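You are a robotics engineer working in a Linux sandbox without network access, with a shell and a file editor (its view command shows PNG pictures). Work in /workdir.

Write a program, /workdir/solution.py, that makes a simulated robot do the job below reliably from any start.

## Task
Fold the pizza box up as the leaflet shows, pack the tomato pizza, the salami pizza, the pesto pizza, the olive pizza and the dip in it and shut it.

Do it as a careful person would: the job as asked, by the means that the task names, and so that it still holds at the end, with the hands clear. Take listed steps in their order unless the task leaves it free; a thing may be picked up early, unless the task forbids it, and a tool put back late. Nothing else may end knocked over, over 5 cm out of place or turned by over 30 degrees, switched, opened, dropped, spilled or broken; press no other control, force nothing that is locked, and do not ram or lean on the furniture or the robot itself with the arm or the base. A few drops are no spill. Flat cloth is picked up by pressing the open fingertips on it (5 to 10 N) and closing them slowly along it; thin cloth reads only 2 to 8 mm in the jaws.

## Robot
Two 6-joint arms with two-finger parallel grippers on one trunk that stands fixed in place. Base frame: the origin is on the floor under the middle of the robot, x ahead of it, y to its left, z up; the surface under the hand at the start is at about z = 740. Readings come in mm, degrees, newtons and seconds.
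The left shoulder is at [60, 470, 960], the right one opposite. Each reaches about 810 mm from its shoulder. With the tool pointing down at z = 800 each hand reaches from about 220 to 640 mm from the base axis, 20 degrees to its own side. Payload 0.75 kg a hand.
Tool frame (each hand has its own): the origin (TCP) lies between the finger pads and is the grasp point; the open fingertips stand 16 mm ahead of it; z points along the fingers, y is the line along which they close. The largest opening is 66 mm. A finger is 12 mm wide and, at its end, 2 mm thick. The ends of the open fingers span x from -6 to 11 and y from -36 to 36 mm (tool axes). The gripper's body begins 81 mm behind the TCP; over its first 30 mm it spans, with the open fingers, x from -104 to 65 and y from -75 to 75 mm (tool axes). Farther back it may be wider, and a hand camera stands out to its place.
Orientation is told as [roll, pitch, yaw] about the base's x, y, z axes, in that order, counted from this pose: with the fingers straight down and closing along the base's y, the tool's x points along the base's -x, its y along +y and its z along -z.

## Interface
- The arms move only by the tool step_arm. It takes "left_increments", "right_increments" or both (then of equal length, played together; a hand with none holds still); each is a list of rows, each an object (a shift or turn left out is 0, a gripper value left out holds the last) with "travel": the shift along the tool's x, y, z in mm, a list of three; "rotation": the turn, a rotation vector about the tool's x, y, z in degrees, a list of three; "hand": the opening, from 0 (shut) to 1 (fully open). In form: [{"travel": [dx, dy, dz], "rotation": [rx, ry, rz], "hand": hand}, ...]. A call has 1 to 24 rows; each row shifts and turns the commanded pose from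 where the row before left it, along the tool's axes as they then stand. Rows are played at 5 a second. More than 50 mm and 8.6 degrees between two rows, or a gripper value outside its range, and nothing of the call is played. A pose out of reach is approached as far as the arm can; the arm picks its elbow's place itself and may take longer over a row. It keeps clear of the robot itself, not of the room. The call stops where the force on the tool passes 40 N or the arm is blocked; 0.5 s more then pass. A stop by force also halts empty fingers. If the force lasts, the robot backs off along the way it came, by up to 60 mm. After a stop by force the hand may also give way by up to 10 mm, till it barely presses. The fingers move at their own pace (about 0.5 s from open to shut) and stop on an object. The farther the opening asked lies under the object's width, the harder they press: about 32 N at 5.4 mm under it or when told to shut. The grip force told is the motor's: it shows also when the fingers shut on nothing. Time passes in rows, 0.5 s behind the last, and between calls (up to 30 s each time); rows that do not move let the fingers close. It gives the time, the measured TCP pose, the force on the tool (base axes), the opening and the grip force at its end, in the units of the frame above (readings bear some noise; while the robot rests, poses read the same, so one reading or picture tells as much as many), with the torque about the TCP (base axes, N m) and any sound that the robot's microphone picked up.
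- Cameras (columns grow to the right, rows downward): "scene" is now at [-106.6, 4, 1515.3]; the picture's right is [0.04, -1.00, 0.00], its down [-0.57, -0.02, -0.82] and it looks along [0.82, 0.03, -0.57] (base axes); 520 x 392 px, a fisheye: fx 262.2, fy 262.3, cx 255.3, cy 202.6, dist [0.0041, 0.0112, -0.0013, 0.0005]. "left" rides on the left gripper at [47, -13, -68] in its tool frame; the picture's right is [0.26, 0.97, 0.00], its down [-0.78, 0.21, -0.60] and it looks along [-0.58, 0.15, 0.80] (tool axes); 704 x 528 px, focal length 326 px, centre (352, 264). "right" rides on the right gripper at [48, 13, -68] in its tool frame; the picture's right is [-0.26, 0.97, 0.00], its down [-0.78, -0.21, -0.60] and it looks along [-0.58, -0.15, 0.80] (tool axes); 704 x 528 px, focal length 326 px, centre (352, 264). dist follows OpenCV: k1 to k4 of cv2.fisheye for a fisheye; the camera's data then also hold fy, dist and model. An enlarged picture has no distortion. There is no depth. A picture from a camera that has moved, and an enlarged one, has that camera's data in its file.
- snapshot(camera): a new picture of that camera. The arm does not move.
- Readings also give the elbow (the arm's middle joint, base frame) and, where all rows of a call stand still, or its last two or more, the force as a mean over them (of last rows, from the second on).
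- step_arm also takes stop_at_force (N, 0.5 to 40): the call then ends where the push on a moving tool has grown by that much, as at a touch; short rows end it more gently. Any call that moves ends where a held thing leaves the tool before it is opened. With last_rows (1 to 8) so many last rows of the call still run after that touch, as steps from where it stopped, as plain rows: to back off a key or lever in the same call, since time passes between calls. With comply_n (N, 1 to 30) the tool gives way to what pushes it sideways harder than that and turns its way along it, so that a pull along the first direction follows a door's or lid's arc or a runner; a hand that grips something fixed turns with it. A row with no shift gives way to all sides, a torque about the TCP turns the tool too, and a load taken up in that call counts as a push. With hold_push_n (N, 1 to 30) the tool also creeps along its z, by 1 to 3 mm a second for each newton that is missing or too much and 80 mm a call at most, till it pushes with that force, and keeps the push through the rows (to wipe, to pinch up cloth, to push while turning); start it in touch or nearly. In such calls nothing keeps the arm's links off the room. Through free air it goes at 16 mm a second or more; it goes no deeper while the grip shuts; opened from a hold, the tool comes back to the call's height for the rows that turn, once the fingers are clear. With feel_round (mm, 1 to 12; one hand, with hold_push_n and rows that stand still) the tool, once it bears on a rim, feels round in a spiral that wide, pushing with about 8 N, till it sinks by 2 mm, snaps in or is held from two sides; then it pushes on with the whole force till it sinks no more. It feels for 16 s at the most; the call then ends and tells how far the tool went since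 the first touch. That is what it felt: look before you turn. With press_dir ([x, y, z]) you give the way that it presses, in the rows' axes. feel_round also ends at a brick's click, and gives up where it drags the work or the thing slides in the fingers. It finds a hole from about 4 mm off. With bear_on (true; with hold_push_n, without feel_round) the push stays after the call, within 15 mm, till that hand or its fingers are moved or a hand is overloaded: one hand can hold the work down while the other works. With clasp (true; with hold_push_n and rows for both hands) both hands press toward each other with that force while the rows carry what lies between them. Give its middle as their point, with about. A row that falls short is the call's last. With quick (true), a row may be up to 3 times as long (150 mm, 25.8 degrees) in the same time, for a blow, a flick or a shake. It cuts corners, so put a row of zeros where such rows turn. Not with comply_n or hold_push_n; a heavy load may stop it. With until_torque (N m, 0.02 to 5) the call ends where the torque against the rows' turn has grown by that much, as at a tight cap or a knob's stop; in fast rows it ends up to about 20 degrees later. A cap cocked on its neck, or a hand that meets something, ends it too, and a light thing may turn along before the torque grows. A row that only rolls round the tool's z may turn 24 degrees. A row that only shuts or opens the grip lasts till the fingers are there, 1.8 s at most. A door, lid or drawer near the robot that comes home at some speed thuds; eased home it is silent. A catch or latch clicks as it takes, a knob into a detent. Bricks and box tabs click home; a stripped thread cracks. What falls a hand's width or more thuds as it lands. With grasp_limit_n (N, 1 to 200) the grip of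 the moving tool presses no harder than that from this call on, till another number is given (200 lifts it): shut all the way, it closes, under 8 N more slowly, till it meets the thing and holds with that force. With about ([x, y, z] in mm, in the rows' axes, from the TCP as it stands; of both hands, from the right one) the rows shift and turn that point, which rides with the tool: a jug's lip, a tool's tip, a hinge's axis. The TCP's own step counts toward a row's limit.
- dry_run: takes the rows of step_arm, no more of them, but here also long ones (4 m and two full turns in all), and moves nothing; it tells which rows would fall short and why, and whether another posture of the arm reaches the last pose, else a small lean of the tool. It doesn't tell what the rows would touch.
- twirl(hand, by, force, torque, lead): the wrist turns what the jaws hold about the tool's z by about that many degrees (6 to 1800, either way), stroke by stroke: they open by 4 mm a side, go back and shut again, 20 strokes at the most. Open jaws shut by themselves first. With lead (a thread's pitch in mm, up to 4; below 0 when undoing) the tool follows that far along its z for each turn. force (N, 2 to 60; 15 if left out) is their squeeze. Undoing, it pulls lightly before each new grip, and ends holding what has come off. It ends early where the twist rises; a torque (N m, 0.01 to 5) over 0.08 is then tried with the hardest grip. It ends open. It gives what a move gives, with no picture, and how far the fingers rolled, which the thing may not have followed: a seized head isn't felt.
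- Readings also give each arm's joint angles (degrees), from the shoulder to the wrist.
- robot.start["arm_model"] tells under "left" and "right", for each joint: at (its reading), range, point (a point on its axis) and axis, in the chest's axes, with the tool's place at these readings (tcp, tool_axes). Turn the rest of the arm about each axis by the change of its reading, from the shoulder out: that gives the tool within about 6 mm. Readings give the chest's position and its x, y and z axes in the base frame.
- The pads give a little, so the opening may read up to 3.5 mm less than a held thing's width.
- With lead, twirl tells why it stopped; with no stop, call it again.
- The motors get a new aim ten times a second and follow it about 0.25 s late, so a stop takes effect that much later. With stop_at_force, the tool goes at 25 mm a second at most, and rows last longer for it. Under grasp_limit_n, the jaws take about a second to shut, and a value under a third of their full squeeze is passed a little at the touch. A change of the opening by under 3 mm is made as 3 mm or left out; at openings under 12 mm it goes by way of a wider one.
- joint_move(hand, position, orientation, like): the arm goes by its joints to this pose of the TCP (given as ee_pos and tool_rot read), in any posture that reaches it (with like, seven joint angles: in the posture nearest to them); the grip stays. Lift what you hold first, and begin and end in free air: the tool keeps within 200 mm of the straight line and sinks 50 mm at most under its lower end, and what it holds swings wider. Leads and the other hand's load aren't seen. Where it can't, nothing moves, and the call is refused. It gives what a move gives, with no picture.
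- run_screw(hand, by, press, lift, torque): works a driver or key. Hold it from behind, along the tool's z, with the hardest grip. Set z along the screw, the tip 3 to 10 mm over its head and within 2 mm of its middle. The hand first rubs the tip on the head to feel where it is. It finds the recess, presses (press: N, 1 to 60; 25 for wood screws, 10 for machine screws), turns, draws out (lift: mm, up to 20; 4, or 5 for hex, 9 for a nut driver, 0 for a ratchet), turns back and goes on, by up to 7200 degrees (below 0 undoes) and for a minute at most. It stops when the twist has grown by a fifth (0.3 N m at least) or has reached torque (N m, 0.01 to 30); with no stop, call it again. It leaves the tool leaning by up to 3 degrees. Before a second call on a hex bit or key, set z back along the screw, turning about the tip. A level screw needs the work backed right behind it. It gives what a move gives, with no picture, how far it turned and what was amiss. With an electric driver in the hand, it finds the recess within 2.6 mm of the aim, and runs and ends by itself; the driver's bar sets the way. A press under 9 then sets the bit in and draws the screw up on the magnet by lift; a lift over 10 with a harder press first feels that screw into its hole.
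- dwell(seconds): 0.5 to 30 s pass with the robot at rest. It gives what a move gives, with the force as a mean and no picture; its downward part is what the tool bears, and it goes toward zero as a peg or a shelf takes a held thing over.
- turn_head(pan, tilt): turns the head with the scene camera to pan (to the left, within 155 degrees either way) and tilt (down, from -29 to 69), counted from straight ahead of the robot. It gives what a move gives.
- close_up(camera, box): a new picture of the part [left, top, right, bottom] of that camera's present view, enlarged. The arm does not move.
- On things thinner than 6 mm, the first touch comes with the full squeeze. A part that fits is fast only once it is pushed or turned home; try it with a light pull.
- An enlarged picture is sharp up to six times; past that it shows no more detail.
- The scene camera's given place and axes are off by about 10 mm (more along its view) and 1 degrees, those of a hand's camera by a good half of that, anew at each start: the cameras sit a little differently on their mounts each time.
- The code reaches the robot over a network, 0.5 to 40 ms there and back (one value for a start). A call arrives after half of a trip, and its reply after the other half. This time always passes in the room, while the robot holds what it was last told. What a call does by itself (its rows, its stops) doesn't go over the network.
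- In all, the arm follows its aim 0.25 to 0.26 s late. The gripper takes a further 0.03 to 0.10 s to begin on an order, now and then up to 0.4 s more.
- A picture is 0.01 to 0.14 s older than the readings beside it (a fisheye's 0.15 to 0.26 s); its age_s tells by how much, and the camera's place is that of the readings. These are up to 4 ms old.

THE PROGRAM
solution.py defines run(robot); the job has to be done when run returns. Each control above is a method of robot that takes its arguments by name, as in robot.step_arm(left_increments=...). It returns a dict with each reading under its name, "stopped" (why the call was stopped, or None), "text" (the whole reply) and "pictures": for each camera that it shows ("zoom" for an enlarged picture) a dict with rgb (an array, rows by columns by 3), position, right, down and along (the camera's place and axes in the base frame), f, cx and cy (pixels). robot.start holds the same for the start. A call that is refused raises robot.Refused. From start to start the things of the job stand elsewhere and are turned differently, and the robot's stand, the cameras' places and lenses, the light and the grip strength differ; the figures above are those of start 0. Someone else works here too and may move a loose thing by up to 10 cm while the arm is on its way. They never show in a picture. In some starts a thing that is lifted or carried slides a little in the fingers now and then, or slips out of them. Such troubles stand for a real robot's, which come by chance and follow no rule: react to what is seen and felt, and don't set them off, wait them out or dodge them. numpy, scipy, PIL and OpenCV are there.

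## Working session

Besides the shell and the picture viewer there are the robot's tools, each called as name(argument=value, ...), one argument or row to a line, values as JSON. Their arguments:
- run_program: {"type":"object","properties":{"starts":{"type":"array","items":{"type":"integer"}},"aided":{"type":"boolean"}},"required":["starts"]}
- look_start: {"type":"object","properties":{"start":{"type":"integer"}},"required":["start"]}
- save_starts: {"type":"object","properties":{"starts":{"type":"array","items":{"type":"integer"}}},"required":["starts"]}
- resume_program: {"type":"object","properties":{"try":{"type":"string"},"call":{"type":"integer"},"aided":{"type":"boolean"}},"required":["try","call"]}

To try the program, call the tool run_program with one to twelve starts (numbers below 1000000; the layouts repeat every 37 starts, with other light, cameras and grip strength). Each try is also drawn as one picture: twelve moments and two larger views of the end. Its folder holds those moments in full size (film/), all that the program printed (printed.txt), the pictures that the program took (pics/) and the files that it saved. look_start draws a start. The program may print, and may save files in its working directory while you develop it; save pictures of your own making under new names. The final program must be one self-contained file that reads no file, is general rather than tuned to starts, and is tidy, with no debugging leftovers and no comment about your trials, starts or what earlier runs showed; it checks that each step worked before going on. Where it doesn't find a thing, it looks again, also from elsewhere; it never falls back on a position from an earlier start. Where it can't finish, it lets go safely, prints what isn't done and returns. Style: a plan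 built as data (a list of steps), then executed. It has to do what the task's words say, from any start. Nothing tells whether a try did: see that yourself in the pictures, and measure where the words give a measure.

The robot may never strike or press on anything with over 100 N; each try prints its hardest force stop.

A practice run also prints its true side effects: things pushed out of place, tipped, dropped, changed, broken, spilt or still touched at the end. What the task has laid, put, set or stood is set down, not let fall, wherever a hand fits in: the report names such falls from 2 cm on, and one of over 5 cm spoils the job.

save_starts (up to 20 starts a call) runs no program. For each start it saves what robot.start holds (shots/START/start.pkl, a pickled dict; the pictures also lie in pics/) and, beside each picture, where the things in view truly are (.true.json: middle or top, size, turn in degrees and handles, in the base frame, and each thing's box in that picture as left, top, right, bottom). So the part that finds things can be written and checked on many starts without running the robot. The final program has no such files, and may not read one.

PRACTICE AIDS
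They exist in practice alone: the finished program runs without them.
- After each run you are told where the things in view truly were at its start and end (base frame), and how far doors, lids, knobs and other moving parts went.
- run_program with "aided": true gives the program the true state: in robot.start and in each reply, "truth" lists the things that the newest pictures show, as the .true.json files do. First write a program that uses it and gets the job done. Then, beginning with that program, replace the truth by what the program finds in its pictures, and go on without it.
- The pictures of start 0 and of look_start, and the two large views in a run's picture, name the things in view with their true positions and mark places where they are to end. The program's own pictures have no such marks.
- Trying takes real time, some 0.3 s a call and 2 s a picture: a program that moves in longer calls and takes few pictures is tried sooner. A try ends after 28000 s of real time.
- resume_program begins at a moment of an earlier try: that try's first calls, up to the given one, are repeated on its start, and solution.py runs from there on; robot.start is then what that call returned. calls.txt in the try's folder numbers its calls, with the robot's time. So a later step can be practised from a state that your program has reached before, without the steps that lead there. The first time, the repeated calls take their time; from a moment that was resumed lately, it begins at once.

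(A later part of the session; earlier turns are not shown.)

```bash
cd /workdir && sed -n 1,300p src/e_folding.py
```

```text
from d_cell import *


# ---------------------------------------------------------------------------- holding and moving the box

def touch_poses(cell, hand, spots, leans, frames):
    """A map from a place of the box to a pose in which the shut fingers rest on flat card, at the first spot that has room."""
    def pose_at(spot, R, frame):
        return tool_at(R, apply(frame, [*spot, 3]), low_tip(R))

    def merit(at):
        return min(cell.clearance(hand, up(at(cell.box.frame), 12), 0), cell.ease(hand, list(map(at, frames)), 0), 7)

    flat = [spot for spot in spots if cell.box.distance(apply(cell.box.frame, [[*spot, 1.5]]))[0] < 0]
    return max((partial(pose_at, spot, leaning(hand, lean, yaw)) for spot in flat for yaw in (0, 90, -90) for lean in leans), key=merit)


def landing(cell, hand, T, push):
    """Rows that bring the fingertips down on T and press."""
    return line(cell.arms[hand].goal, [up(T, 14)]) + [Row(up(T, 7)), Row(up(T, 2))] + [Row(T, None, -push * EZ)] * 2


def pin(cell, hand, spot, lean):
    """The shut fingers hold the box down."""
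    at = touch_poses(cell, hand, [spot], (lean, lean - 12, lean + 10), [cell.box.frame])
    cell.travel(hand, up(at(cell.box.frame), 90), 0)
    cell.confirm()
    cell.play({hand: landing(cell, hand, at(cell.box.frame), 18)})


def unpin(cell, hand):
    T = cell.arms[hand].tool()
    cell.move(hand, [up(T, 8), up(T, 80)])


def drag(cell, goal):
    """Both hands press on the card with their fingertips, far apart, and slide it. The one that goes farther presses harder."""
    at = {}
    for hand, along in (('right', (-172, -118, -60, -20)), ('left', (210, 170))):
        at[hand] = touch_poses(cell, hand, [(u, v) for v in along for u in (0, 35, 65)], (15, 3), [cell.box.frame, goal])
        cell.travel(hand, up(at[hand](cell.box.frame), 70), 0)
    cell.confirm()
    start = cell.box.frame
    ways = {hand: at[hand](goal)[:3, 3] - at[hand](start)[:3, 3] for hand in at}
    longest = max(map(norm, ways.values())) + 1
    loads = {hand: 10 + 6 * norm(way) / longest for hand, way in ways.items()}
    cell.play({hand: landing(cell, hand, at[hand](start), loads[hand]) for hand in at})
    landed = {hand: shift(*cell.arms[hand].error()) for hand in at}
    pushes = {hand: loads[hand] * (0.45 * way / max(norm(way), 6) - EZ) for hand, way in ways.items()}
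    shares = span(0, 1, 12 / longest)[1:]
    for _ in range(2):
        cell.play({hand: [Row(landed[hand] @ at[hand](between(start, goal, t)), None, pushes[hand]) for t in shares] for hand in at})
        lags = {hand: np.clip(-cell.arms[hand].error(), -5, 5) * [1, 1, 0] for hand in at}
        if max(map(norm, lags.values())) < 2.5:
            break
        pushes, shares = {hand: pushes[hand] + lags[hand] for hand in at}, [1, 1]
    cell.slid_to(goal)
    cell.move_both({hand: [up(cell.arms[hand].tool(), dz) for dz in (6, 70)] for hand in at})


def slide_by_side(cell, goal):
    """The right hand takes a side wall and slides the box. The double front wall would work loose in a grip."""
    grips = [tool_at(leaning('right', 10, 90), [u, -30, 35]) for u in (-86.5, 86.5)]
    grip = max(grips, key=lambda grip: min(cell.ease('right', [frame @ grip for frame in (cell.box.frame, goal)], 24), 15))
    cell.travel('right', up(cell.box.frame @ grip, 60), 24)
    cell.confirm()
    start = cell.box.frame
    cell.move('right', [start @ grip], within=2)
    cell.play({'right': [Row(start @ grip, 0)]}, squeeze=22)
    if not 1 < cell.arms['right'].width < 9:
        raise Trouble('the side wall is not in the fingers')
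    shares = np.linspace(0, 1, steps_between(start, goal, 10, 2) + 1)[1:]
    cell.play({'right': [Row(between(start, goal, t) @ grip, 0, -EZ) for t in shares]}, squeeze=22, carrying=True)
    cell.slid_to(goal)
    cell.play({'right': [Row(goal @ grip, 20, ZERO)] * 2 + line(goal @ grip, [up(goal @ grip, 60)])}, squeeze=200)


# Where the box should lie for a step: the x, y and yaw liked best, how far from that y will do, and the poses needed there.
Place = namedtuple('Place', 'x y yaw leeway needs')


def room(cell, needs, frame):
    """How much the card and the hands have to spare once the box is slid to this frame."""
    move = frame @ inv(cell.box.frame)
    card = apply(move, cell.box.edges())
    spare = cell.free_space(card[card[:, 0] > 400]).min(initial=99) - 1
    if locked(cell):
        spare = min(spare, card[:, 0].min() - DECK_X - 10)
    return spare if spare < -8 else min([spare] + [cell.ease(hand, [move @ T for T in poses], width) for hand, poses, width in needs])


def roomy_frame(cell, place, needs):
    """The frame nearest to the place that leaves room enough, or else the most."""
    offsets = product(range(-72, 41, 4), (0, -20, 20), (0, 3, -3, 6, -6, 9, 12, 15))
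    best, goal = -np.inf, None
    for dx, dy, turn in sorted(offsets, key=lambda d: norm(np.multiply(d, [1, 0.7, 2]))):
        frame = on_table(place.x + dx, place.y + dy, place.yaw + turn)
        spare = room(cell, needs, frame)
        if spare > best + 0.5:
            best, goal = spare, frame
        if best > 8:
            break
    return goal


def put_in_place(cell, place):
    """Slides the box until the hands have room for the step."""
    for _ in range(3):
        needs, here = place.needs(cell), cell.box.frame
        near = abs(here[1, 3] - place.y) < place.leeway and -12 < yaw_of(here) - place.yaw < 18
        spare = room(cell, needs, here)
        if near and spare >= 0:
            return
        goal = roomy_frame(cell, place, needs)
        if (near and spare > room(cell, needs, goal) - 3) or steps_between(here, goal, 4, 2) == 1:
            return
        (slide_by_side if locked(cell) else drag)(cell, goal)
        cell.withdraw(*SIDE)
        cell.look(hands=SIDE)


# ---------------------------------------------------------------------------- folding card that lies on the table

def rest_after(top):
    """The angle that a crease keeps after it has been folded this far."""
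    return 0.65 * (top - 12)


def overbend(cell, name, first, goal, most=178):
    """How far to fold a crease: `first`, and on a later go as much farther as the last one fell short."""
    top = cell.notes[name] + (goal - cell.box.angles[name]) / 0.65 if name in cell.notes else first
    return float(np.clip(top, first, most))


# A crease as one hand works it: the creases that add up to its angle, its place (u, v) and outward direction on the box,
# the panel's length, the opening that pries it, which way the tool's y points, and the length of a narrow strip at its root.
Hinge = namedtuple('Hinge', 'creases hand u v heading length bite sense strip')
FAR_SIDE = Hinge(('far side',), 'right', 86.5, -30, 0, 50, 59, -1, 0)
NEAR_SIDE = Hinge(('near side',), 'right', -86.5, -70, 180, 50, 59, 1, 0)
INNER_WALL = Hinge(('wall top', 'inner wall'), 'right', 0, -141.8, -90, 54.6, 62, -1, 6.6)
FRONT_WALL = Hinge(('front wall',), 'right', 0, -91.7, -90, 0, 0, -1, 0)
FLAP = Hinge(('flap',), 'left', 0, 314.8, 90, 41.5, 54.5, 1, 0)


def angle_of(hinge, cell):
    return sum(cell.box.angles[name] for name in hinge.creases)


class Fold:
    """One hand astride a crease. One fingertip pins the card behind it, the other lifts the panel as the hand rolls over.

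    Its frame lies on the table under the crease, with x pointing out along the flat panel.
    """

    def __init__(self, cell, hinge):
        self.cell, self.hinge, self.hand, self.arm = cell, hinge, hinge.hand, cell.arms[hinge.hand]
        self.angle, self.sunk = angle_of(hinge, cell), 0.0

    def frame(self):
        return self.cell.box.frame @ pose(rz(self.hinge.heading), [self.hinge.u, self.hinge.v, 0])

    def axes(self, roll, aside=0):
        return ry(-roll) @ rx(aside) @ axes(-EZ, self.hinge.sense * EX)

    def by_lifter(self, roll, width, x, z, aside=0):
        """The pose with the lifting fingertip x beyond the flat panel's edge and z over the table."""
        R = self.axes(roll, aside)
        return self.frame() @ tool_at(R, [self.hinge.length + x, 0, z], low_tip(R, self.hinge.sense * width / 2))

    def by_pin(self, behind, roll, width, z=3.5):
        """The pose with the pinning fingertip this far behind the crease."""
        R = self.axes(roll)
        z += 1.5 * max(sind(roll), 0) + self.sunk
        return self.frame() @ tool_at(R, [-behind, 0, z], low_tip(R, -self.hinge.sense * width / 2))

    def push(self, inward, down):
        return self.frame()[:3, :3] @ [-inward, 0, -down]

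    def play(self, rows, squeeze=None):
        self.cell.play({self.hand: rows}, squeeze)

    def outer_face(self, behind, angle, share=1.0):
        """A point of the panel's outer face, seen from the pinning fingertip."""
        strip = self.hinge.strip
        return [behind, -1.5] + strip * ray(angle / 2) + (share * self.hinge.length - strip) * ray(angle) + 1.5 * ray(angle - 90)

    def opening(self, behind, angle, roll):
        """The opening that holds the panel at this angle."""
        edge, normal = self.outer_face(behind, angle), ray(angle - 90)
        width = edge @ ray(roll) - 0.087 * (edge @ ray(roll + 90))
        if angle > roll + 60:
            width = max(width, edge @ normal / (ray(roll) @ normal))
        return min(width, OPEN)

    def feel_card(self, behind, roll):
        """The card's height is where the pinning fingertip has come to rest."""
        tip = TIP - [0, self.hinge.sense * self.arm.width / 2, 0]
        dz = apply(self.arm.tool(), tip)[2] - apply(self.by_pin(behind, roll, self.arm.width), tip)[2]
        self.sunk += dz
        self.arm.aimed = self.arm.joints(up(self.arm.goal, dz))

    def bear_down(self, behind, roll):
        self.feel_card(behind, roll)
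        self.play([Row(self.by_pin(behind, roll, self.arm.width), None, self.push(1, 23))])
        self.feel_card(behind, roll)

    def come_down(self, behind, roll, width):
        self.cell.travel(self.hand, self.by_pin(behind, roll, width, 70), width)
        self.cell.confirm(self.hand)
        self.cell.move(self.hand, [self.by_pin(behind, roll, width, 9)], within=1.5)
        self.play([Row(self.by_pin(behind, roll, width, 4)), Row(self.by_pin(behind, roll, width), None, self.push(0, 8))])

    def hold(self, seconds):
        """The longer a crease is held, the less it springs back."""
        self.play([Row(self.arm.goal)])
        self.cell.wait(seconds)

    def let_go(self, behind, roll, width):
        """The pinning finger eases off before the jaws open, and they are told late, for they are quicker than the arm."""
        path = [(roll, w) for w in span(width, OPEN, 8)] + [(r, OPEN) for r in span(roll, 20, 7)[1:]]
        jaws = [None, None] + [w for _, w in path[1:]]
        self.play([Row(self.by_pin(behind, r, w), jaw, self.push(0, 4)) for (r, w), jaw in zip(path, jaws)], squeeze=200)
        self.cell.move(self.hand, [up(self.arm.tool(), 6), back(self.arm.tool(), 70)])

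    def roll_edge(self, behind, rolls, per_call, least):
        """With the panel's cut edge pressed against the lifting finger, the hand rolls about the pinning fingertip."""
        for i in range(0, len(rolls), per_call):
            part = rolls[i:i + per_call]
            self.play([Row(self.by_pin(behind, r, self.arm.width), self.arm.width - 7, self.push(2, 23)) for r in part], squeeze=11)
            self.feel_card(behind, part[-1])
            if self.arm.width < least or (self.arm.squeeze < 2 and i > per_call):
                break
        else:
            self.hold(3)
        self.let_go(behind, part[-1], self.arm.width)

    def pry(self):
        """Gets a panel off the table: a fingertip is set on the table beside its edge and bites on it."""
        shut, wide = self.hinge.bite, min(self.hinge.bite + 7, OPEN)
        tilt, bite = -atand(5, wide), -atand(3, shut)
        self.cell.travel(self.hand, self.by_lifter(tilt, wide, 4, 45), wide)
        self.cell.confirm(self.hand)
        self.cell.move(self.hand, [self.by_lifter(tilt, wide, 4, 6)], mm=12, within=1.5)
        rows = [Row(self.by_lifter(tilt, wide, x, z), None, self.push(0, f)) for x, z, f in ((4, 2, 0), (4, 0.5, 1), (1.5, 0.5, 2), (-1.5, 0.5, 2))]
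        rows += [Row(self.by_lifter(tilt, w, -1.5, 0.5), w, self.push(1, 3)) for w in span(wide, shut, 3)[1:]]
        self.play(rows + [Row(self.by_lifter(bite, shut, -1.5, 0.5), None, self.push(1, f)) for f in (4, 8)], squeeze=11)
        T = inv(self.frame()) @ self.arm.tool()
        behind = -apply(T, low_tip(T, -self.hinge.sense * self.arm.width / 2))[0]
        self.bear_down(behind, bite)
        self.roll_edge(behind, [bite, -1, *range(2, 40, 3)], 2, self.hinge.length - 6)

    def lift_edge(self):
        """Takes a panel that already stands off the table farther up by its edge."""
        width = self.opening(8, self.angle, 0)
        self.come_down(8, 0, min(width + 8, OPEN))
        self.bear_down(8, 0)
        self.play([Row(self.by_pin(8, 0, w), w, self.push(1, 23)) for w in span(self.arm.width, width + 1, 4)[1:]], squeeze=11)
        self.feel_card(8, 0)
        self.roll_edge(8, list(span(0, 48, 4)), 3, 0.6 * self.hinge.length)

    def stroke(self, behind, roll_at, top, seconds):
        """The lifting finger pushes the panel's face over to `top`, while the hand rolls as `roll_at` tells."""
        path = [(roll_at(a), self.opening(behind, a, roll_at(a))) for a in span(self.angle - 3, top, 6)]
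        roll, width = path[0]
        self.come_down(behind, roll, min(width + 8, OPEN))
        self.feel_card(behind, roll)
        path = [(roll, w) for w in span(min(width + 8, OPEN), width, 8)[1:]] + path
        jaws = [None] + [w for _, w in path]
        rows = [(r, w, jaw) for (r, w), jaw in zip(path + path[-1:], jaws)]
        for i in range(0, len(rows), 4):
            self.play([Row(self.by_pin(behind, r, w), jaw, self.push(0, 18)) for r, w, jaw in rows[i:i + 4]], squeeze=200)
            self.feel_card(behind, rows[i:i + 4][-1][0])
        self.hold(seconds)
        self.let_go(behind, *path[-1])

    def sweep(self):
        """A stroke that keeps the fingertip at the panel's edge, for a panel that still leans far out."""
        height = max(self.outer_face(9, self.angle - 3)[1], 0)

        def roll_at(angle):
            edge = self.outer_face(9, angle)
            return min(atand(edge[1], edge[0]) - np.degrees(np.arcsin(min(height / norm(edge), 0.9))), 50)

        self.stroke(9, roll_at, self.angle + 76, 4)

    def pressing_point(self):
        return min(36, 60 - self.outer_face(0, max(self.angle, 55))[0])

    def press(self, top):
        """A stroke that lays the standing panel far over the floor."""
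        behind = self.pressing_point()

        def roll_at(angle):
            point = self.outer_face(behind, angle, 0.68)
            return min(atand(point[1], point[0]), 0.9 * (angle - self.angle + 3), 49)

        self.stroke(behind, roll_at, top, 7)


def lift_panel(hinge, cell):
```

```bash
cd /workdir && sed -n 300,490p src/e_folding.py; cat src/f_lid.py
```

```text
def lift_panel(hinge, cell):
    """One go at raising a panel from the table, in the way that suits its angle."""
    fold = Fold(cell, hinge)
    (fold.pry if fold.angle < 8 else fold.lift_edge if fold.angle < 32 else fold.sweep)()


def lifting_needs(hinge, cell):
    fold = Fold(cell, hinge)
    lowest = fold.by_lifter(-4.5, OPEN, 3, 0.5) if fold.angle < 8 else fold.by_pin(8, 0, OPEN)
    return [(hinge.hand, [lowest, fold.by_pin(9, 20, OPEN)], OPEN), (hinge.hand, [fold.by_pin(9, 48, 45)], 45)]


def square_side(hinge, cell):
    name = hinge.creases[0]
    top = overbend(cell, name, 154, 90)
    Fold(cell, hinge).press(top)
    cell.notes[name] = top


def squaring_needs(hinge, cell):
    fold = Fold(cell, hinge)
    behind = fold.pressing_point()
    return [(hinge.hand, [fold.by_pin(behind, 0, OPEN), fold.by_pin(behind, 20, OPEN)], OPEN), (hinge.hand, [fold.by_pin(behind, 49, 20)], 20)]


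# ---------------------------------------------------------------------------- folding card that stands free

def bend(cell, hand, at, name, top, squeeze):
    """Takes a panel by its faces, turns it to `top` and goes back with it. at(angle) is the tool's pose for an angle."""
    now, rest = cell.box.angles[name], max(rest_after(top), cell.box.angles[name])
    cell.travel(hand, back(at(now), 50), 24)
    cell.move(hand, [at(now)], within=1.5)
    for rows in ([Row(at(now), 0)], [Row(at(a)) for a in span(now, top, 7)[1:]]):
        cell.play({hand: rows}, squeeze)
        if not 1 < cell.arms[hand].width < 9:
            raise Trouble(f'the {name} is not in the fingers')
    cell.wait(6)
    cell.play({hand: [Row(at(a)) for a in span(top, rest, 7)[1:]] + [Row(at(rest), 18)] * 3}, squeeze=200)
    cell.move(hand, [back(at(rest), 50)])
    cell.box, cell.felt = cell.box.folded({name: rest}), [name]


def easiest(cell, hand, options, angles):
    """Of several maps from an angle to the tool's pose, the one that leaves the most to spare."""
    return max(options, key=lambda at: min(cell.ease(hand, [back(at(angles[0]), 50), *map(at, angles)], 24), 12))


def ear_poses(cell, side, end):
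    """The hand for an ear, and its poses as it holds the ear from above."""
    hand, name = 'right' if end == 'front' else 'left', f'{side} {end} ear'
    su, sv = 1 if side == 'far' else -1, -1 if end == 'front' else 1
    now, wall = cell.box.angles[name], cell.box.angles[side + ' side']

    def at(grip, angle):
        return cell.box.folded({name: angle, side + ' side': np.interp(angle, [now, now + 30], [wall, min(wall, 89)])}).panels()[name] @ grip

    grips = [tool_at(axes(-su * EX, face * EZ), [su * 122.5, sv * 130.3, 1.5]) for face in (1, -1)]
    return hand, easiest(cell, hand, [partial(at, grip) for grip in grips], span(now, 155, 30))


def ear_needs(side, end, cell):
    hand, at = ear_poses(cell, side, end)
    return [(hand, [at(a) for a in span(cell.box.angles[f'{side} {end} ear'], 155, 45)], 10)]


def fold_ear(side, end, cell):
    name = f'{side} {end} ear'
    hand, at = ear_poses(cell, side, end)
    top = overbend(cell, name, 152, 90.5, 165)
    pin(cell, OTHER[hand], *(((0, 60), 25) if end == 'front' else ((0, -30), 20)))
    bend(cell, hand, at, name, top, 20)
    cell.notes[name] = top
    unpin(cell, OTHER[hand])


# ---------------------------------------------------------------------------- the double front wall

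def inner_wall_point(front, bent, r):
    """The inner wall's outer face, r from its crease, in the frame of the front wall's crease.

    Of the angle by which it is bent, the stiff crease before the wall's top takes little, till the ears lever it over.
    """
    top = np.interp(bent, [18, 70, 150, 180], [0, 19, 25, 55])
    return [0, 1.5] + 50.1 * ray(front) + 6.6 * ray(front + top) + r * ray(front + bent) + 1.5 * ray(front + bent - 90)


def raising_needs(cell):
    fold = Fold(cell, FRONT_WALL)
    return [('right', [fold.by_lifter(-48, OPEN, 118, 15), fold.by_lifter(-48, OPEN, 30, 70)], OPEN)]


def raise_front_wall(cell):
    """A fingertip goes under the lifted inner wall and carries it up, and the front wall with it."""
    fold, bent = Fold(cell, FRONT_WALL), angle_of(INNER_WALL, cell) + 3
    at = partial(fold.by_lifter, -48, OPEN)
    pin(cell, 'left', (0, 50), 22)
    cell.travel('right', at(118, 70), OPEN)
    cell.move('right', [at(118, 15), at(112, 5)], mm=12, within=1.5)
    cell.move('right', [at(86, 4)], mm=8)
    points = [inner_wall_point(a, bent, 22 + 6 * max(1 - a / 30, 0)) for a in span(0, 92, 6)]
    for i in range(0, len(points), 4):
        fold.play([Row(at(*p), None, fold.push(2, 0)) for p in points[i:i + 4]])
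    cell.wait(3)
    cell.move('right', [at(30, 70), at(100, 40), at(125, 70)])
    cell.box = cell.box.folded({'front wall': 48})
    unpin(cell, 'left')


ROLLING = FRONT_WALL._replace(u=-42)
ON_RIDGE = tool_at(leaning('left', 62), [50, -87, 56.5], (2.5, 5.5, 8.5))


def astride(cell, inner, outer, aside=0):
    """The row that has one fingertip at `inner` and the other as near to `outer` as the hand's opening and tilt allow."""
    tilt = float(np.clip(atand(inner[1] - outer[1], max(outer[0] - inner[0], 1)), -2, 47))
    width = min((outer[0] - inner[0]) / cosd(tilt), OPEN)
    return Row(Fold(cell, ROLLING).by_lifter(-tilt, width, *(inner + width * ray(-tilt)), aside), width, ZERO)


def pushing_up(cell, front, bent):
    """The front wall is pushed up by the inner wall while that is nearly straight, and else by its own face."""
    if bent < 70:
        return astride(cell, inner_wall_point(front, bent + 4, 35), [np.interp(front, [34, 70, 90], [112, 72, 25]), 36])
    outer = [0, 1.5] + 36 * ray(front) + 2 * ray(front - 90)
    return astride(cell, outer + OPEN * ray(133), outer)


def rolling(cell, bent):
    """One fingertip bears on the inner wall and the other backs the standing front wall."""
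    outside = np.interp(bent, [27, 55, 90, 150], [25, 8, 3, 1.5])
    return astride(cell, inner_wall_point(90, bent, 32), [outside, 36], np.interp(bent, [120, 175], [0, 25]))


def rolling_needs(cell):
    rows = [pushing_up(cell, 35, 25)] + [rolling(cell, bent) for bent in (30, 90, 130, 180)]
    return [('right', [row.pose for row in rows], 40), ('left', [cell.box.frame @ ON_RIDGE], 0)]


def locked(cell):
    """Both tabs have clicked and the wall has stayed up."""
    return cell.clicks >= 2 and cell.box.angles['front wall'] > 84


def press_tabs(cell, clamp):
    """The left hand bears on the wall's top, while the right holds both walls together and strokes them downward."""
    ridge, way = cell.box.frame @ ON_RIDGE, cell.box.frame[:3, :3] @ [0, 0.12, -1]
    cell.travel('left', up(ridge, 25), 0)
    cell.move('left', [up(ridge, 7)], within=1.5)
    for push in (22, 26, 28, 28):
        cell.play({'left': [Row(ridge, None, 10 * way)] * 2})
        cell.play({'right': [Row(clamp, 0, -4 * EZ)] * 4}, squeeze=26)
        cell.play({'right': [Row(clamp, 0, -6 * EZ)] * 2}, squeeze=8)
        cell.play({'left': [Row(ridge, None, push * way)] * 2})
        cell.play({'right': [Row(up(clamp, -dz), 0, -9 * EZ) for dz in span(2, 13, 1.5)]}, squeeze=8)
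        cell.wait(2)
        if cell.clicks >= 2:
            break
        cell.play({'left': [Row(ridge, None, 10 * way)], 'right': [Row(up(clamp, -dz), 14, ZERO) for dz in (13, 13, 6, 0)]}, squeeze=200)
    cell.play({'left': [Row(ridge, None, 12 * way)]})


def lock_front_wall(cell):
    """Rolls the inner wall over the ears and presses its tabs into their slots. If they don't take, it is let up gently."""
    def roll(rows):
        for i in range(0, len(rows), 5):
            cell.play({'right': rows[i:i + 5]}, squeeze=15)

    front, bent = cell.box.angles['front wall'], angle_of(INNER_WALL, cell)
    if front < 84:
        cell.clicks = 0
    pin(cell, 'left', (-30, 50), 22)
    rows = [pushing_up(cell, angle, bent) for angle in span(min(front, 90) - 14, 90, 6)]
    rows += [rolling(cell, angle) for angle in span(min(bent + 4, 65), 180, 6)]
    clamp = rows[-1].pose
    cell.travel('right', back(rows[0].pose, 55), rows[0].width)
    cell.move('right', [rows[0].pose])
    roll(rows[1:] + [Row(clamp, 0, -4 * EZ)] * 2)
    if cell.arms['right'].width > 22:
        raise Trouble('the inner wall has not gone down')
    cell.box = cell.box.folded({'front wall': 90, 'wall top': 83, 'inner wall': 97})
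    unpin(cell, 'left')
    press_tabs(cell, clamp)
    if cell.clicks >= 2:
        cell.felt = INNER_WALL.creases
        cell.play({'right': [Row(up(clamp, -10), 26, ZERO)] * 3}, squeeze=200)
    else:
        roll([rolling(cell, angle) for angle in span(170, 90, 8)] + [pushing_up(cell, angle, 90) for angle in span(90, 35, 8)])
    cell.move('right', [back(cell.arms['right'].goal, 70)])
    unpin(cell, 'left')
from e_folding import *


# ---------------------------------------------------------------------------- the lid

ON_FLOOR = (0, -10), 22


def lid_point(wall, slope, s, d=-1.5):
    """(v, z) of the point s along the lid and d inside it, with the back wall and the lid at these angles to the table."""
    return [91.5, 1.5] + 50 * ray(wall) + s * ray(slope) + d * ray(slope + 90)


def flap_point(wall, slope, flap, r, d=-1.5):
    return lid_point(wall, slope, 173.3, 0) + r * ray(slope + flap) + d * ray(slope + flap + 90)


def in_profile(cell, point, lean, y=0.0):
    """The pose in the box's middle plane that leans toward the lid's end and has the fingertip at y on this (v, z)."""
    return cell.box.frame @ tool_at(rx(-lean) @ DOWN, [0, *point], TIP + [0, y, 0])


def under_flap(cell, wall, load=1.0, d=-1.5, r=26):
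    """The left hand with a fingertip under the flap; under load the lid and the flap give a little."""
    point = flap_point(wall, wall + 10 * load, cell.box.angles['flap'] + 10 * load, r, d)
    return in_profile(cell, point, np.interp(wall, [20, 90], [50, 12]), 20)


def lid_needs(cell):
    return [('left', [under_flap(cell, wall) for wall in (0, 20, 45, 70, 90)], 40)]


def raise_lid(cell):
    """A fingertip goes under the lifted flap and carries it up, and the lid and the back wall with it."""
    at, now = partial(under_flap, cell), cell.box.angles['back wall']
    pin(cell, 'right', *ON_FLOOR)
    cell.travel('left', up(at(now, 0, -6, 60), 40), 40)
    cell.move('left', [up(at(now, 0, -6, 52), -8)], within=1.5)
    cell.move('left', [at(now, 0, -6)], mm=8)
    for part in np.array_split(span(now, 90, 4), 3):
        cell.play({'left': [Row(at(wall, min((wall - now) / 12, 1))) for wall in part]})
    cell.wait(4)
    cell.play({'left': [Row(at(wall, (wall - 30) / 60)) for wall in span(90, 30, 5)]})
    cell.move('left', [at(30, 0) @ shift(0, 15, -45)])
    cell.box = cell.box.folded({'back wall': 45})
    unpin(cell, 'right')


def wing_poses(cell, side):
    """The left hand's poses as it holds a wing by its faces from the lid's free end."""
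    name, su = side + ' wing', 1 if side == 'far' else -1

    def at(grip, angle):
        return cell.box.folded({name: angle}).panels()[name] @ grip

    grips = [tool_at(axes([-su * sind(25), -cosd(25), 0], face * EZ), [su * 106, 284, 1.5]) for face in (-1, 1)]
    return easiest(cell, 'left', [partial(at, grip) for grip in grips], span(cell.box.angles[name], 118, 30))


def wing_pinch(cell, side, skew, face, angle):
    """The pose that has one finger on the outside of the lid and one on the outside of the wing."""
    su, half = 1 if side == 'far' else -1, (180 - angle) / 2
    inward = np.array([-su * cosd(half), 0, sind(half)])
    R = axes(sind(skew) * inward - cosd(skew) * EY, face * np.array([su * sind(half), 0, cosd(half)]))
    point = [su * 82.1, 276, 1.5] + inward * (29 * cosd(half) - 1.5 * sind(half))
    return cell.box.panels()['lid'] @ tool_at(R, point, TIP + 5 * np.sign(R[:, 0] @ inward) * EX)


def pinch_poses(cell, side):
    options = [partial(wing_pinch, cell, side, skew, face) for skew in (28, 22) for face in (-1, 1)]
    return easiest(cell, 'left', options, span(65, 170, 30))


def wing_needs(side, cell):
    now = cell.box.angles[side + ' wing']
    ways = [(pinch_poses(cell, side), max(now, 65), 170)] + [(wing_poses(cell, side), now, 118)] * int(now < 55)
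    return [('left', [back(at(start), 50), *map(at, span(start, top, 45))], 30) for at, start, top in ways]


def pinch_wing(cell, side, top, rest):
    """Pinches a standing wing against the lid to `top`, and lets it back to where it will rest."""
    def width(angle):
        return 58 * sind((180 - angle) / 2) + 3 * cosd((180 - angle) / 2)

    at, now = pinch_poses(cell, side), cell.box.angles[side + ' wing']
    if not np.allclose(cell.arms['left'].goal, back(at(now), 50)):
        cell.travel('left', back(at(now), 50), width(now) + 12)
    cell.move('left', [at(now)], within=1.5)
    cell.play({'left': [Row(at(now), width(now) + 5)] + [Row(at(a), width(a)) for a in span(now, top, 6)]}, squeeze=200)
    cell.wait(6)
    cell.play({'left': [Row(at(a), width(a)) for a in span(top, rest, 7)[1:]] + [Row(at(rest), width(rest) + 12)] * 2})
    cell.move('left', [back(at(rest), 50)])
    cell.box, cell.felt = cell.box.folded({side + ' wing': rest}), [side + ' wing']


def fold_wing(side, cell):
    """A flat wing is turned up by its faces, and then pinched: once to stand it upright and once to set its angle."""
    name = side + ' wing'
    pin(cell, 'right', *ON_FLOOR)
    if cell.box.angles[name] < 55:
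        bend(cell, 'left', wing_poses(cell, side), name, 118, 28)
    if cell.box.angles[name] < 78:
        pinch_wing(cell, side, 160, 84)
    top = overbend(cell, name, 167, 85, 184)
    pinch_wing(cell, side, top, 92)
    cell.notes[name] = top
    unpin(cell, 'right')


def flap_poses(cell):
    def at(grip, angle):
        return cell.box.folded({'flap': angle}).panels()['flap'] @ grip

    grips = [tool_at(axes(-EY, face * EZ), [0, 334, 1.5]) for face in (-1, 1)]
    return easiest(cell, 'left', [partial(at, grip) for grip in grips], span(cell.box.angles['flap'], 84, 30))


def flap_needs(cell):
    return [('left', list(map(flap_poses(cell), span(cell.box.angles['flap'], 84, 30))), 24)]


def fold_flap(cell):
    pin(cell, 'right', *ON_FLOOR)
    bend(cell, 'left', flap_poses(cell), 'flap', 84, 28)
    unpin(cell, 'right')
```

```bash
cd /workdir && cat src/h_shutting.py src/z_plan.py; cat build.py
```

```text
from g_packing import *


# ---------------------------------------------------------------------------- shutting

ASTRIDE = 54  # the opening that spans the lid's crease
AJAR = 160  # the lid's slope while the flap is turned in
TUCKED = 166.5  # from this slope on the flap's edge is lower than the front wall's top
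TURNED_IN = 104  # the flap's angle as it passes that wall


def slope_of_lid(cell):
    return cell.box.angles['back wall'] + cell.box.angles['lid']


def is_shut(cell):
    return slope_of_lid(cell) > 177


def behind_lid(cell, slope, d=-1):
    """The left hand with a fingertip on the outside of the lid. Once that leans over the box, the other backs the back wall."""
    slopes = [40, 60, 88, 112, 140, 155, 180]
    s, lean = np.interp(slope, slopes, [160, 130, 100, 45, 45, 45, 45]), np.interp(slope, slopes, [75, 68, 58, 51, 51, 38, 19])
    return in_profile(cell, lid_point(min(slope - cell.box.angles['lid'], 90), slope, s, d), lean, -ASTRIDE / 2)


def bearing(cell, slope, down):
    """The row in which the left hand bears on the lid."""
    return Row(behind_lid(cell, slope), None, cell.box.frame[:3, :3] @ [0, -min(0.4 * down, 3), -down])


def felt_slope(cell, told):
    """The lid's slope, from how far it keeps the left hand above where that was told to go."""
    return told - 1 - 1.2 * cell.arms['left'].error()[2]


def lower_lid(cell, stages, enough):
    """The left hand bears harder, stage by stage (slope, push), till the lid is low enough. Returns the lid's slope."""
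    for slope, down in stages:
        cell.play({'left': [bearing(cell, slope - 2, down - 3), bearing(cell, slope, down)]})
        if felt_slope(cell, slope) > enough:
            break
    return felt_slope(cell, slope)


def shoehorn(cell, point):
    return in_profile(cell, point, -32, 1.5)


def flap_edge(slope, flap):
    """Where the right fingertips are when the flap's edge rides on them."""
    return flap_point(90, slope, flap, 41.5) + [1, -9]


def on_front_wall(cell):
    return in_profile(cell, (-89, 53), -45)


def shutting_needs(cell):
    return [('left', [behind_lid(cell, slope) for slope in span(slope_of_lid(cell), 182, 20)], ASTRIDE),
            ('right', [on_front_wall(cell), shoehorn(cell, flap_edge(AJAR, 45))], 0)]


def swing_lid(cell):
    """The right hand holds the front wall down while the left brings the lid over, its wings inside the side walls."""
    slope = slope_of_lid(cell)
    cell.travel('right', up(on_front_wall(cell), 50), 0)
    cell.confirm()
    cell.play({'right': landing(cell, 'right', on_front_wall(cell), 12)})
    cell.move('left', [behind_lid(cell, slope, -12)], within=1.5)
    for part in np.array_split(span(slope, max(slope, 153), 3), 4):
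        cell.move('left', [behind_lid(cell, slope) for slope in part], mm=12)
    cell.box = cell.box.folded({'back wall': 90, 'lid': AJAR - 90})
    cell.move('right', [up(on_front_wall(cell), 6), in_profile(cell, (-128, 65), -40)])


def tuck_flap(cell):
    """The right fingers turn the flap in and guide it past the front wall like a shoehorn, as the left hand lowers the lid."""
    along, flap, inside = cell.box.frame[:3, 1], cell.box.angles['flap'], np.array([-77, 56.5])
    slope = min(lower_lid(cell, [(AJAR, 4), (AJAR, 6), (AJAR, 8)], AJAR - 2.5), AJAR + 1)
    cell.move('right', [shoehorn(cell, flap_edge(slope, flap) - [12, 0])], within=1.5)
    for part in np.array_split(span(flap, TURNED_IN + AJAR - slope, 5), 2):
        shares = np.minimum((part - flap) / 20, 1)
        cell.play({'right': [Row(shoehorn(cell, flap_edge(slope, angle)), None, 4 * t * along) for angle, t in zip(part, shares)],
                   'left': [bearing(cell, AJAR, 6 + 2 * t) for t in shares]})
    cell.play({'right': [Row(shoehorn(cell, inside))], 'left': [bearing(cell, AJAR + 2, 8)]})
    if lower_lid(cell, [(165, 11), (169, 13), (170, 15), (170, 18), (170, 21), (170, 24)], TUCKED) <= TUCKED:
        raise Trouble('the flap does not go in')
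    cell.play({'left': [bearing(cell, 170, 6)]})
    cell.move('right', [shoehorn(cell, (-95, 60))], mm=6)
    cell.move('right', [in_profile(cell, (-125, 100), -30)])


def shut(cell):
    """Swings the lid over and tucks its flap in, unless that is done, and presses it home."""
    cell.travel('left', back(behind_lid(cell, slope_of_lid(cell), -12), 50), ASTRIDE)
    if slope_of_lid(cell) < TUCKED:
        swing_lid(cell)
        tuck_flap(cell)
    else:
        cell.confirm()
        cell.move('left', [behind_lid(cell, slope_of_lid(cell), -4)], within=1.5)
    slope = lower_lid(cell, [(176, 9), (181, 12), (182, 16)], 180)
    cell.box = cell.box.folded({'back wall': 88, 'lid': slope - 88, 'flap': 87})
    cell.wait(6)
    cell.move('left', [back(behind_lid(cell, 182), distance) for distance in (8, 80)])
from h_shutting import *


# ---------------------------------------------------------------------------- the plan

# A step is tried until `done`, at most `tries` times. Before each go the box is put in `place`; after it,
# the creases in `watch` are measured, group by group, within the ranges given, and `check` looks at the rest.
Step = namedtuple('Step', 'name done act place watch tries check', defaults=(None, (), 4, None))


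def reached(least, *creases):
    return lambda cell: sum(cell.box.angles[name] for name in creases) >= least


def central(needs):
    return Place(358, -32, 2, 30, needs)


def side_steps():
    sides = {'far': FAR_SIDE, 'near': NEAR_SIDE}
    for side, hinge in sides.items():
        yield Step(f'raise the {side} side', reached(56, side + ' side'), partial(lift_panel, hinge),
                   central(partial(lifting_needs, hinge)), [{side + ' side': (0, 95)}], 9)
    for side, hinge in sides.items():
        watch = [{side + ' side': (45, 110)}] + [{f'{side} {end} ear': (-60, 10)} for end in ('front', 'back')]
        yield Step(f'square the {side} side', reached(87, side + ' side'), partial(square_side, hinge),
                   central(partial(squaring_needs, hinge)), watch, 5)
    for end, side in product(('front', 'back'), sides):
        name = f'{side} {end} ear'
        yield Step(f'fold in the {name}', reached(86.5, name), partial(fold_ear, side, end),
                   central(partial(ear_needs, side, end)), [{side + ' side': (75, 105)}, {name: (-60, 115)}])


def front_steps():
    walls = [{'front wall': (0, 100)}, {'wall top': (0, 100), 'inner wall': (0, 115)}]
    yield Step('lift the inner wall', reached(14, *INNER_WALL.creases), partial(lift_panel, INNER_WALL),
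               central(partial(lifting_needs, INNER_WALL)), [{'inner wall': (0, 70)}], 6)
    yield Step('raise the front wall', reached(38, 'front wall'), raise_front_wall,
               central(raising_needs), [{'front wall': (0, 80), 'inner wall': (0, 60)}])
    yield Step('roll the inner wall in and lock its tabs', locked, lock_front_wall, central(rolling_needs), walls, 5)


def lid_steps():
    lid = {'back wall': (0, 100), 'lid': (-20, 40)}
    yield Step('lift the flap', reached(18, 'flap'), partial(lift_panel, FLAP),
               Place(358, -128, 2, 12, partial(lifting_needs, FLAP)), [{'flap': (0, 70)}], 6)
    yield Step('raise the back wall and the lid', reached(24, 'back wall'), raise_lid, central(lid_needs), [lid, {'flap': (0, 70)}])
    for side, yaw in (('far', 0), ('near', -10)):
        yield Step(f'fold in the {side} wing', reached(87, side + ' wing'), partial(fold_wing, side), Place(358, -32, yaw, 30, partial(wing_needs, side)),
                   [{'back wall': (15, 80)}, {side + ' wing': (-10, 115)}, {'flap': (-15, 45)}], 6)
    yield Step('fold the flap', reached(38, 'flap'), fold_flap, Place(358, -32, -4, 30, flap_needs), [{'back wall': (15, 80)}, {'flap': (-15, 90)}])


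def all_packed(names, cell):
    return all(packed(cell, name) for name in names)


def packing_steps():
    place = Place(338, -35, 4, 25, lambda cell: [])
    yield Step('find the food', lambda cell: len(cell.food) == len(FOOD), lambda cell: None, place, check=find_food)
    for i, name in enumerate(FOOD):
        names = list(FOOD)[:i + 1]
        yield Step(f'pack the {name}', partial(all_packed, names), partial(pack, names), place, tries=7, check=find_food)


PLAN = [Step('find the blank and learn the robot\'s errors', lambda cell: cell.board is not None, Cell.calibrate, tries=3),
        *side_steps(), *front_steps(), *lid_steps(), *packing_steps(),
        Step('shut the box', is_shut, shut, Place(338, -35, 4, 30, shutting_needs), [{'back wall': (25, 95), 'lid': (-5, 100)}, {'flap': (20, 100)}])]


def attempt(cell, step):
    """One go at a step, and a look at what came of it."""
    cell.felt = ()
    try:
        if step.place:
            put_in_place(cell, step.place)
        step.act(cell)
        cell.withdraw(*SIDE)
    except Trouble as trouble:
        print(f'{step.name}: {trouble}')
        cell.recover()
    if cell.board:
        cell.look(step.watch, SIDE)
    if step.check:
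        step.check(cell)


def carry_out(cell, step):
    for _ in range(step.tries):
        if not step.done(cell):
            attempt(cell, step)
    return step.done(cell)


def run(robot):
    cell, to_do = Cell(robot), list(PLAN)
    try:
        while to_do and carry_out(cell, to_do[0]):
            to_do.pop(0)
    except Trouble as trouble:
        print(f'{to_do[0].name}: {trouble}')
        cell.recover()
    print('Not done: ' + '; '.join(step.name for step in to_do) if to_do else 'The box is folded, packed and shut.')
#!/usr/bin/env python3
"""build.py final | build.py [stop=NAME] [resume=RUN:START:CALL] [hook=FILE]"""
import sys,glob,re
opt=dict(a.split('=',1) if '=' in a else (a,1) for a in sys.argv[1:])
parts=[re.sub(r'^from [a-z]_\w+ import \*\n','',open(f).read(),flags=re.M).strip('\n') for f in sorted(glob.glob('/workdir/src/*.py'))]
s='\n\n\n'.join(parts)+'\n'
if 'final' not in opt:
    ck=None
    if 'resume' in opt:
        r,st,c=opt['resume'].split(':'); ck=glob.glob(f'/workdir/runs/{int(r):03d}_start{st}/ck_{c}.pkl')[0]; print(ck)
    s+=open('/workdir/dev/footer.py').read()+f"STOP_AT = {opt.get('stop')!r}\nRESUME = {ck!r}\nMAX_TRIES = {opt.get('tries', 9)}\n"
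    if 'hook' in opt: s+=open(opt['hook']).read()
open('/workdir/solution.py','w').write(s); compile(s,'solution.py','exec'); print(len(s.split('\n')),'lines')
```

```bash
cd /workdir && cat dev/footer.py; cat lg.sh; cat fin.py; ls runs/100_start14; cat runs/100_start14/printed.txt | tail -20
```

```text
# ======================= development only
import pickle as _pk, time as _time, traceback as _tb
np.set_printoptions(precision=1, suppress=True, linewidth=220)
_D = dict(n=0, truth={}, log=None, t0=_time.time(), step=0)
_NAMES = {'far side': 'right side', 'near side': 'left side', 'far front ear': 'right front ear', 'near front ear': 'left front ear',
          'far back ear': 'right back ear', 'near back ear': 'left back ear', 'far wing': 'right lid wing', 'near wing': 'left lid wing', 'flap': 'lid flap'}
_ab = lambda n: n[0] + 'wg' if n.endswith('wing') else ''.join(w[0] for w in n.split()) if ' ' in n else n
def LOG(*a):
    print(_D['n'], *a, file=_D['log'], flush=True)
def _true(name):
    if name == 'back wall' and 'lid' in _D['truth'] and 'pizza box' in _D['truth']:
        b, l = _D['truth']['pizza box'], _D['truth']['lid']; p = rz(-b['yaw']) @ np.subtract(l['centre'], b['centre'])
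        return atand(p[2], p[1] - 91.5) - atand(86.65 * sind(l['now']), 50 + 86.65 * cosd(l['now']))
    t = _D['truth'].get(_NAMES.get(name, name)); return t['now'] if t and 'now' in t else np.nan
def _state(all=False):
    out = []
    for n in CREASES:
        v = _true(n)
        if np.isfinite(v) and (abs(v - _D.setdefault('last', {}).get(n, 0)) > 0.8 or (all and abs(v) > 0.8)): out.append(f'{_ab(n)}={v:.0f}'); _D['last'][n] = v
    b = _D['truth'].get('pizza box')
    if b:
        key = (*b['centre'], b['yaw'], b['tilt'])
        if key != _D.get('lastbox') or all: out.append('box' + ','.join(f'{x:.0f}' for x in key))
        _D['lastbox'] = key
    for n in ('tomato pizza', 'salami pizza', 'pesto pizza', 'olive pizza', 'dip'):
        b = _D['truth'].get(n)
        if b:
            key = (*b['centre'], b['yaw'], b['tilt'])
            if key != _D.get('last' + n, key): out.append(n[:3] + ','.join(f'{x:.0f}' for x in key))
            _D['last' + n] = key
    return ' '.join(out)
_call = Body.call
def _logged_call(self, name, **kw):
    _D['n'] += 1
    try: r = _call(self, name, **kw)
    except Trouble as t: LOG(name, 'REFUSED', str(t)[:200]); raise
    for t in r.get('truth') or []: _D['truth'][t['name'].replace('pizza box ', '')] = t
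    if name in ('step_arm', 'dwell'):
        hands = [h for h in SIDE if h + '_increments' in kw]
        who = [f.name for f in _tb.extract_stack()[:-1] if f.name not in ('play', 'move', 'move_both', 'call', 'wait', '<lambda>')][-1]
        LOG(who, *[f"{h[0]}:e{self.arms[h].error()} F{self.arms[h].force.round()} w{self.arms[h].width} g{self.arms[h].squeeze}" for h in hands], _state(),
            *[x[:160] for x in r['text'].split('\n') if x.startswith('heard')], (r['stopped'] or '')[:120])
    return r
Body.call = _logged_call
_look = Cell.look
def _logged_look(self, watched=(), hands=()):
    fit = _look(self, watched, hands); b = _D['truth'].get('pizza box'); B = self.box.frame
    d = f"d{B[:2, 3] - b['centre'][:2]} {yaw_of(B) - b['yaw']:.1f}" if b else ''
    names = [n for g in watched for n in g]
    LOG('LOOK', f'{B[:3, 3]} {yaw_of(B):.1f}', d, f'm{fit.matched.sum()}/{fit.missing.sum():.0f} rms{fit.rms:.2f}',
        *[f'{_ab(n)}={self.box.angles[n]:.1f}({_true(n):.0f})' for n in CREASES if n in names or abs(self.box.angles[n] - _true(n)) > 2.5])
    return fit
Cell.look = _logged_look
Cell.__getstate__ = lambda self: {k: v for k, v in self.__dict__.items() if k != 'robot'}
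_attempt = attempt
def attempt(cell, step):
    i = [s.name for s in PLAN].index(step.name)
    arms = {h: a.__dict__ for h, a in cell.arms.items()}
    state = {k: v for k, v in cell.__dict__.items() if k not in ('robot', 'arms', 'box')}
    _pk.dump((i, _D['n'], {k: v for k, v in _D.items() if k != 'log'}, state, arms, cell.box.__dict__), open(f"ck_{_D['n']}.pkl", 'wb'))
    if step.name.startswith(STOP_AT or '#'): raise Trouble('stop here')
    n0 = _D['n']; LOG('==== ATTEMPT', step.name, _state(True))
    _attempt(cell, step)
    names = [n for g in step.watch for n in g]
    LOG('==== RESULT', n0, step.name[:24], *[f'{_ab(n)}={cell.box.angles[n]:.0f}({_true(n):.0f})' for n in names], 'ok' if step.done(cell) else '', f"t{_time.time() - _D['t0']:.0f}")
def run(robot):
    _D['log'] = open('log.txt', 'w'); cell, first = Cell(robot), 0
    for t in robot.start.get('truth') or []: _D['truth'][t['name'].replace('pizza box ', '')] = t
    if RESUME:
        first, _, d, state, arms, box = _pk.load(open(RESUME, 'rb')); _D.update(d); cell.__dict__.update(state); cell.box.__dict__.update(box)
        for h in arms: cell.arms[h].__dict__.update(arms[h])
        _D['t0'] = _time.time()
    to_do = [s._replace(tries=min(s.tries, MAX_TRIES)) if s.name.startswith(("roll", "raise the back", "fold the flap", "shut", "pack")) else s for s in PLAN[first:]]
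    try:
        HOOK(cell)
        while to_do and carry_out(cell, to_do[0]): to_do.pop(0)
    except Trouble as trouble: print(f'{to_do[0].name}: {trouble}')
    except Exception: print(_tb.format_exc()[-900:])
    LOG('END', _state(True))
    print('calls', _D['n'], 'first not done:', to_do[0].name if to_do else None)
def HOOK(cell): pass
#!/bin/bash
# lg.sh RUN START [pattern] : the log without travel lines
f=$(ls -d /workdir/runs/$(printf %03d $1)_start$2*/ | head -1)log.txt
if [ -z "$3" ]; then grep -v "^[0-9]* \(travel\|withdraw\|settle\|turn_head\)" $f | cut -c1-${W:-140}; else grep "$3" $f | cut -c1-${W:-140}; fi
#!/usr/bin/env python3
"""fin.py RUN : per start, the attempts per step, the food's last true places in the box and the end state"""
import sys,glob,re,numpy as np,collections
for d in sorted(glob.glob(f'/workdir/runs/{int(sys.argv[1]):03d}_start*'),key=lambda d:int(d.split('start')[-1])):
    L=open(d+'/log.txt').read().split('\n'); print('==',d.split('/')[-1],open(d+'/printed.txt').read().strip().replace('\n',' / ')[:700])
    n=collections.Counter(re.sub(r' (?:[a-z]+=|box\d).*','',l.split('ATTEMPT ')[1]).strip() for l in L if 'ATTEMPT' in l)
    print('   repeats:',', '.join(f"{k.replace('the ','')} x{v}" for k,v in n.items() if v>1))
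    sh=[l for l in L if 'ATTEMPT shut' in l]
    if sh:
        g=lambda k:[float(x) for x in re.search(k+r'(-?\d+,-?\d+,-?\d+,-?\d+,-?\d+)',sh[0]).group(1).split(',')]
        b=g(' box'); a=np.radians(b[3]); R=np.array([[np.cos(a),np.sin(a)],[-np.sin(a),np.cos(a)]]); out=[]
        head='\n'.join(L[:L.index(sh[0])])
        for k in ('tom','sal','pes','oli','dip'):
            m=re.findall(' '+k+r'(-?\d+,-?\d+,-?\d+,-?\d+,-?\d+)',head)
            if m: f=[float(x) for x in m[-1].split(',')]; p=R@(np.array(f[:2])-b[:2]); out.append(f'{k} {p[0]:.0f},{p[1]:.0f} z{f[2]:.0f} y{(f[3]-b[3])%180-90:.0f} t{f[4]:.0f}')
        print('  ',' | '.join(out))
    print('  ',[l for l in L if ' END ' in l][-1:] )
calls.txt
ck_0.pkl
ck_104.pkl
ck_133.pkl
ck_156.pkl
ck_175.pkl
ck_233.pkl
ck_261.pkl
ck_280.pkl
ck_68.pkl
film.png
log.txt
printed.txt
solution.py
raise the far side: stopped in row 2 (right hand): the force on the tool passed its limit at 44 N (the readings are from after the stop); the commanded pose is now the measured one
square the far side: stopped in row 4 (right hand): the force on the tool passed its limit at 40 N (the readings are from after the stop); the commanded pose is now the measured one
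square the far side: the box is not to be seen
calls 324 first not done: square the far side
```

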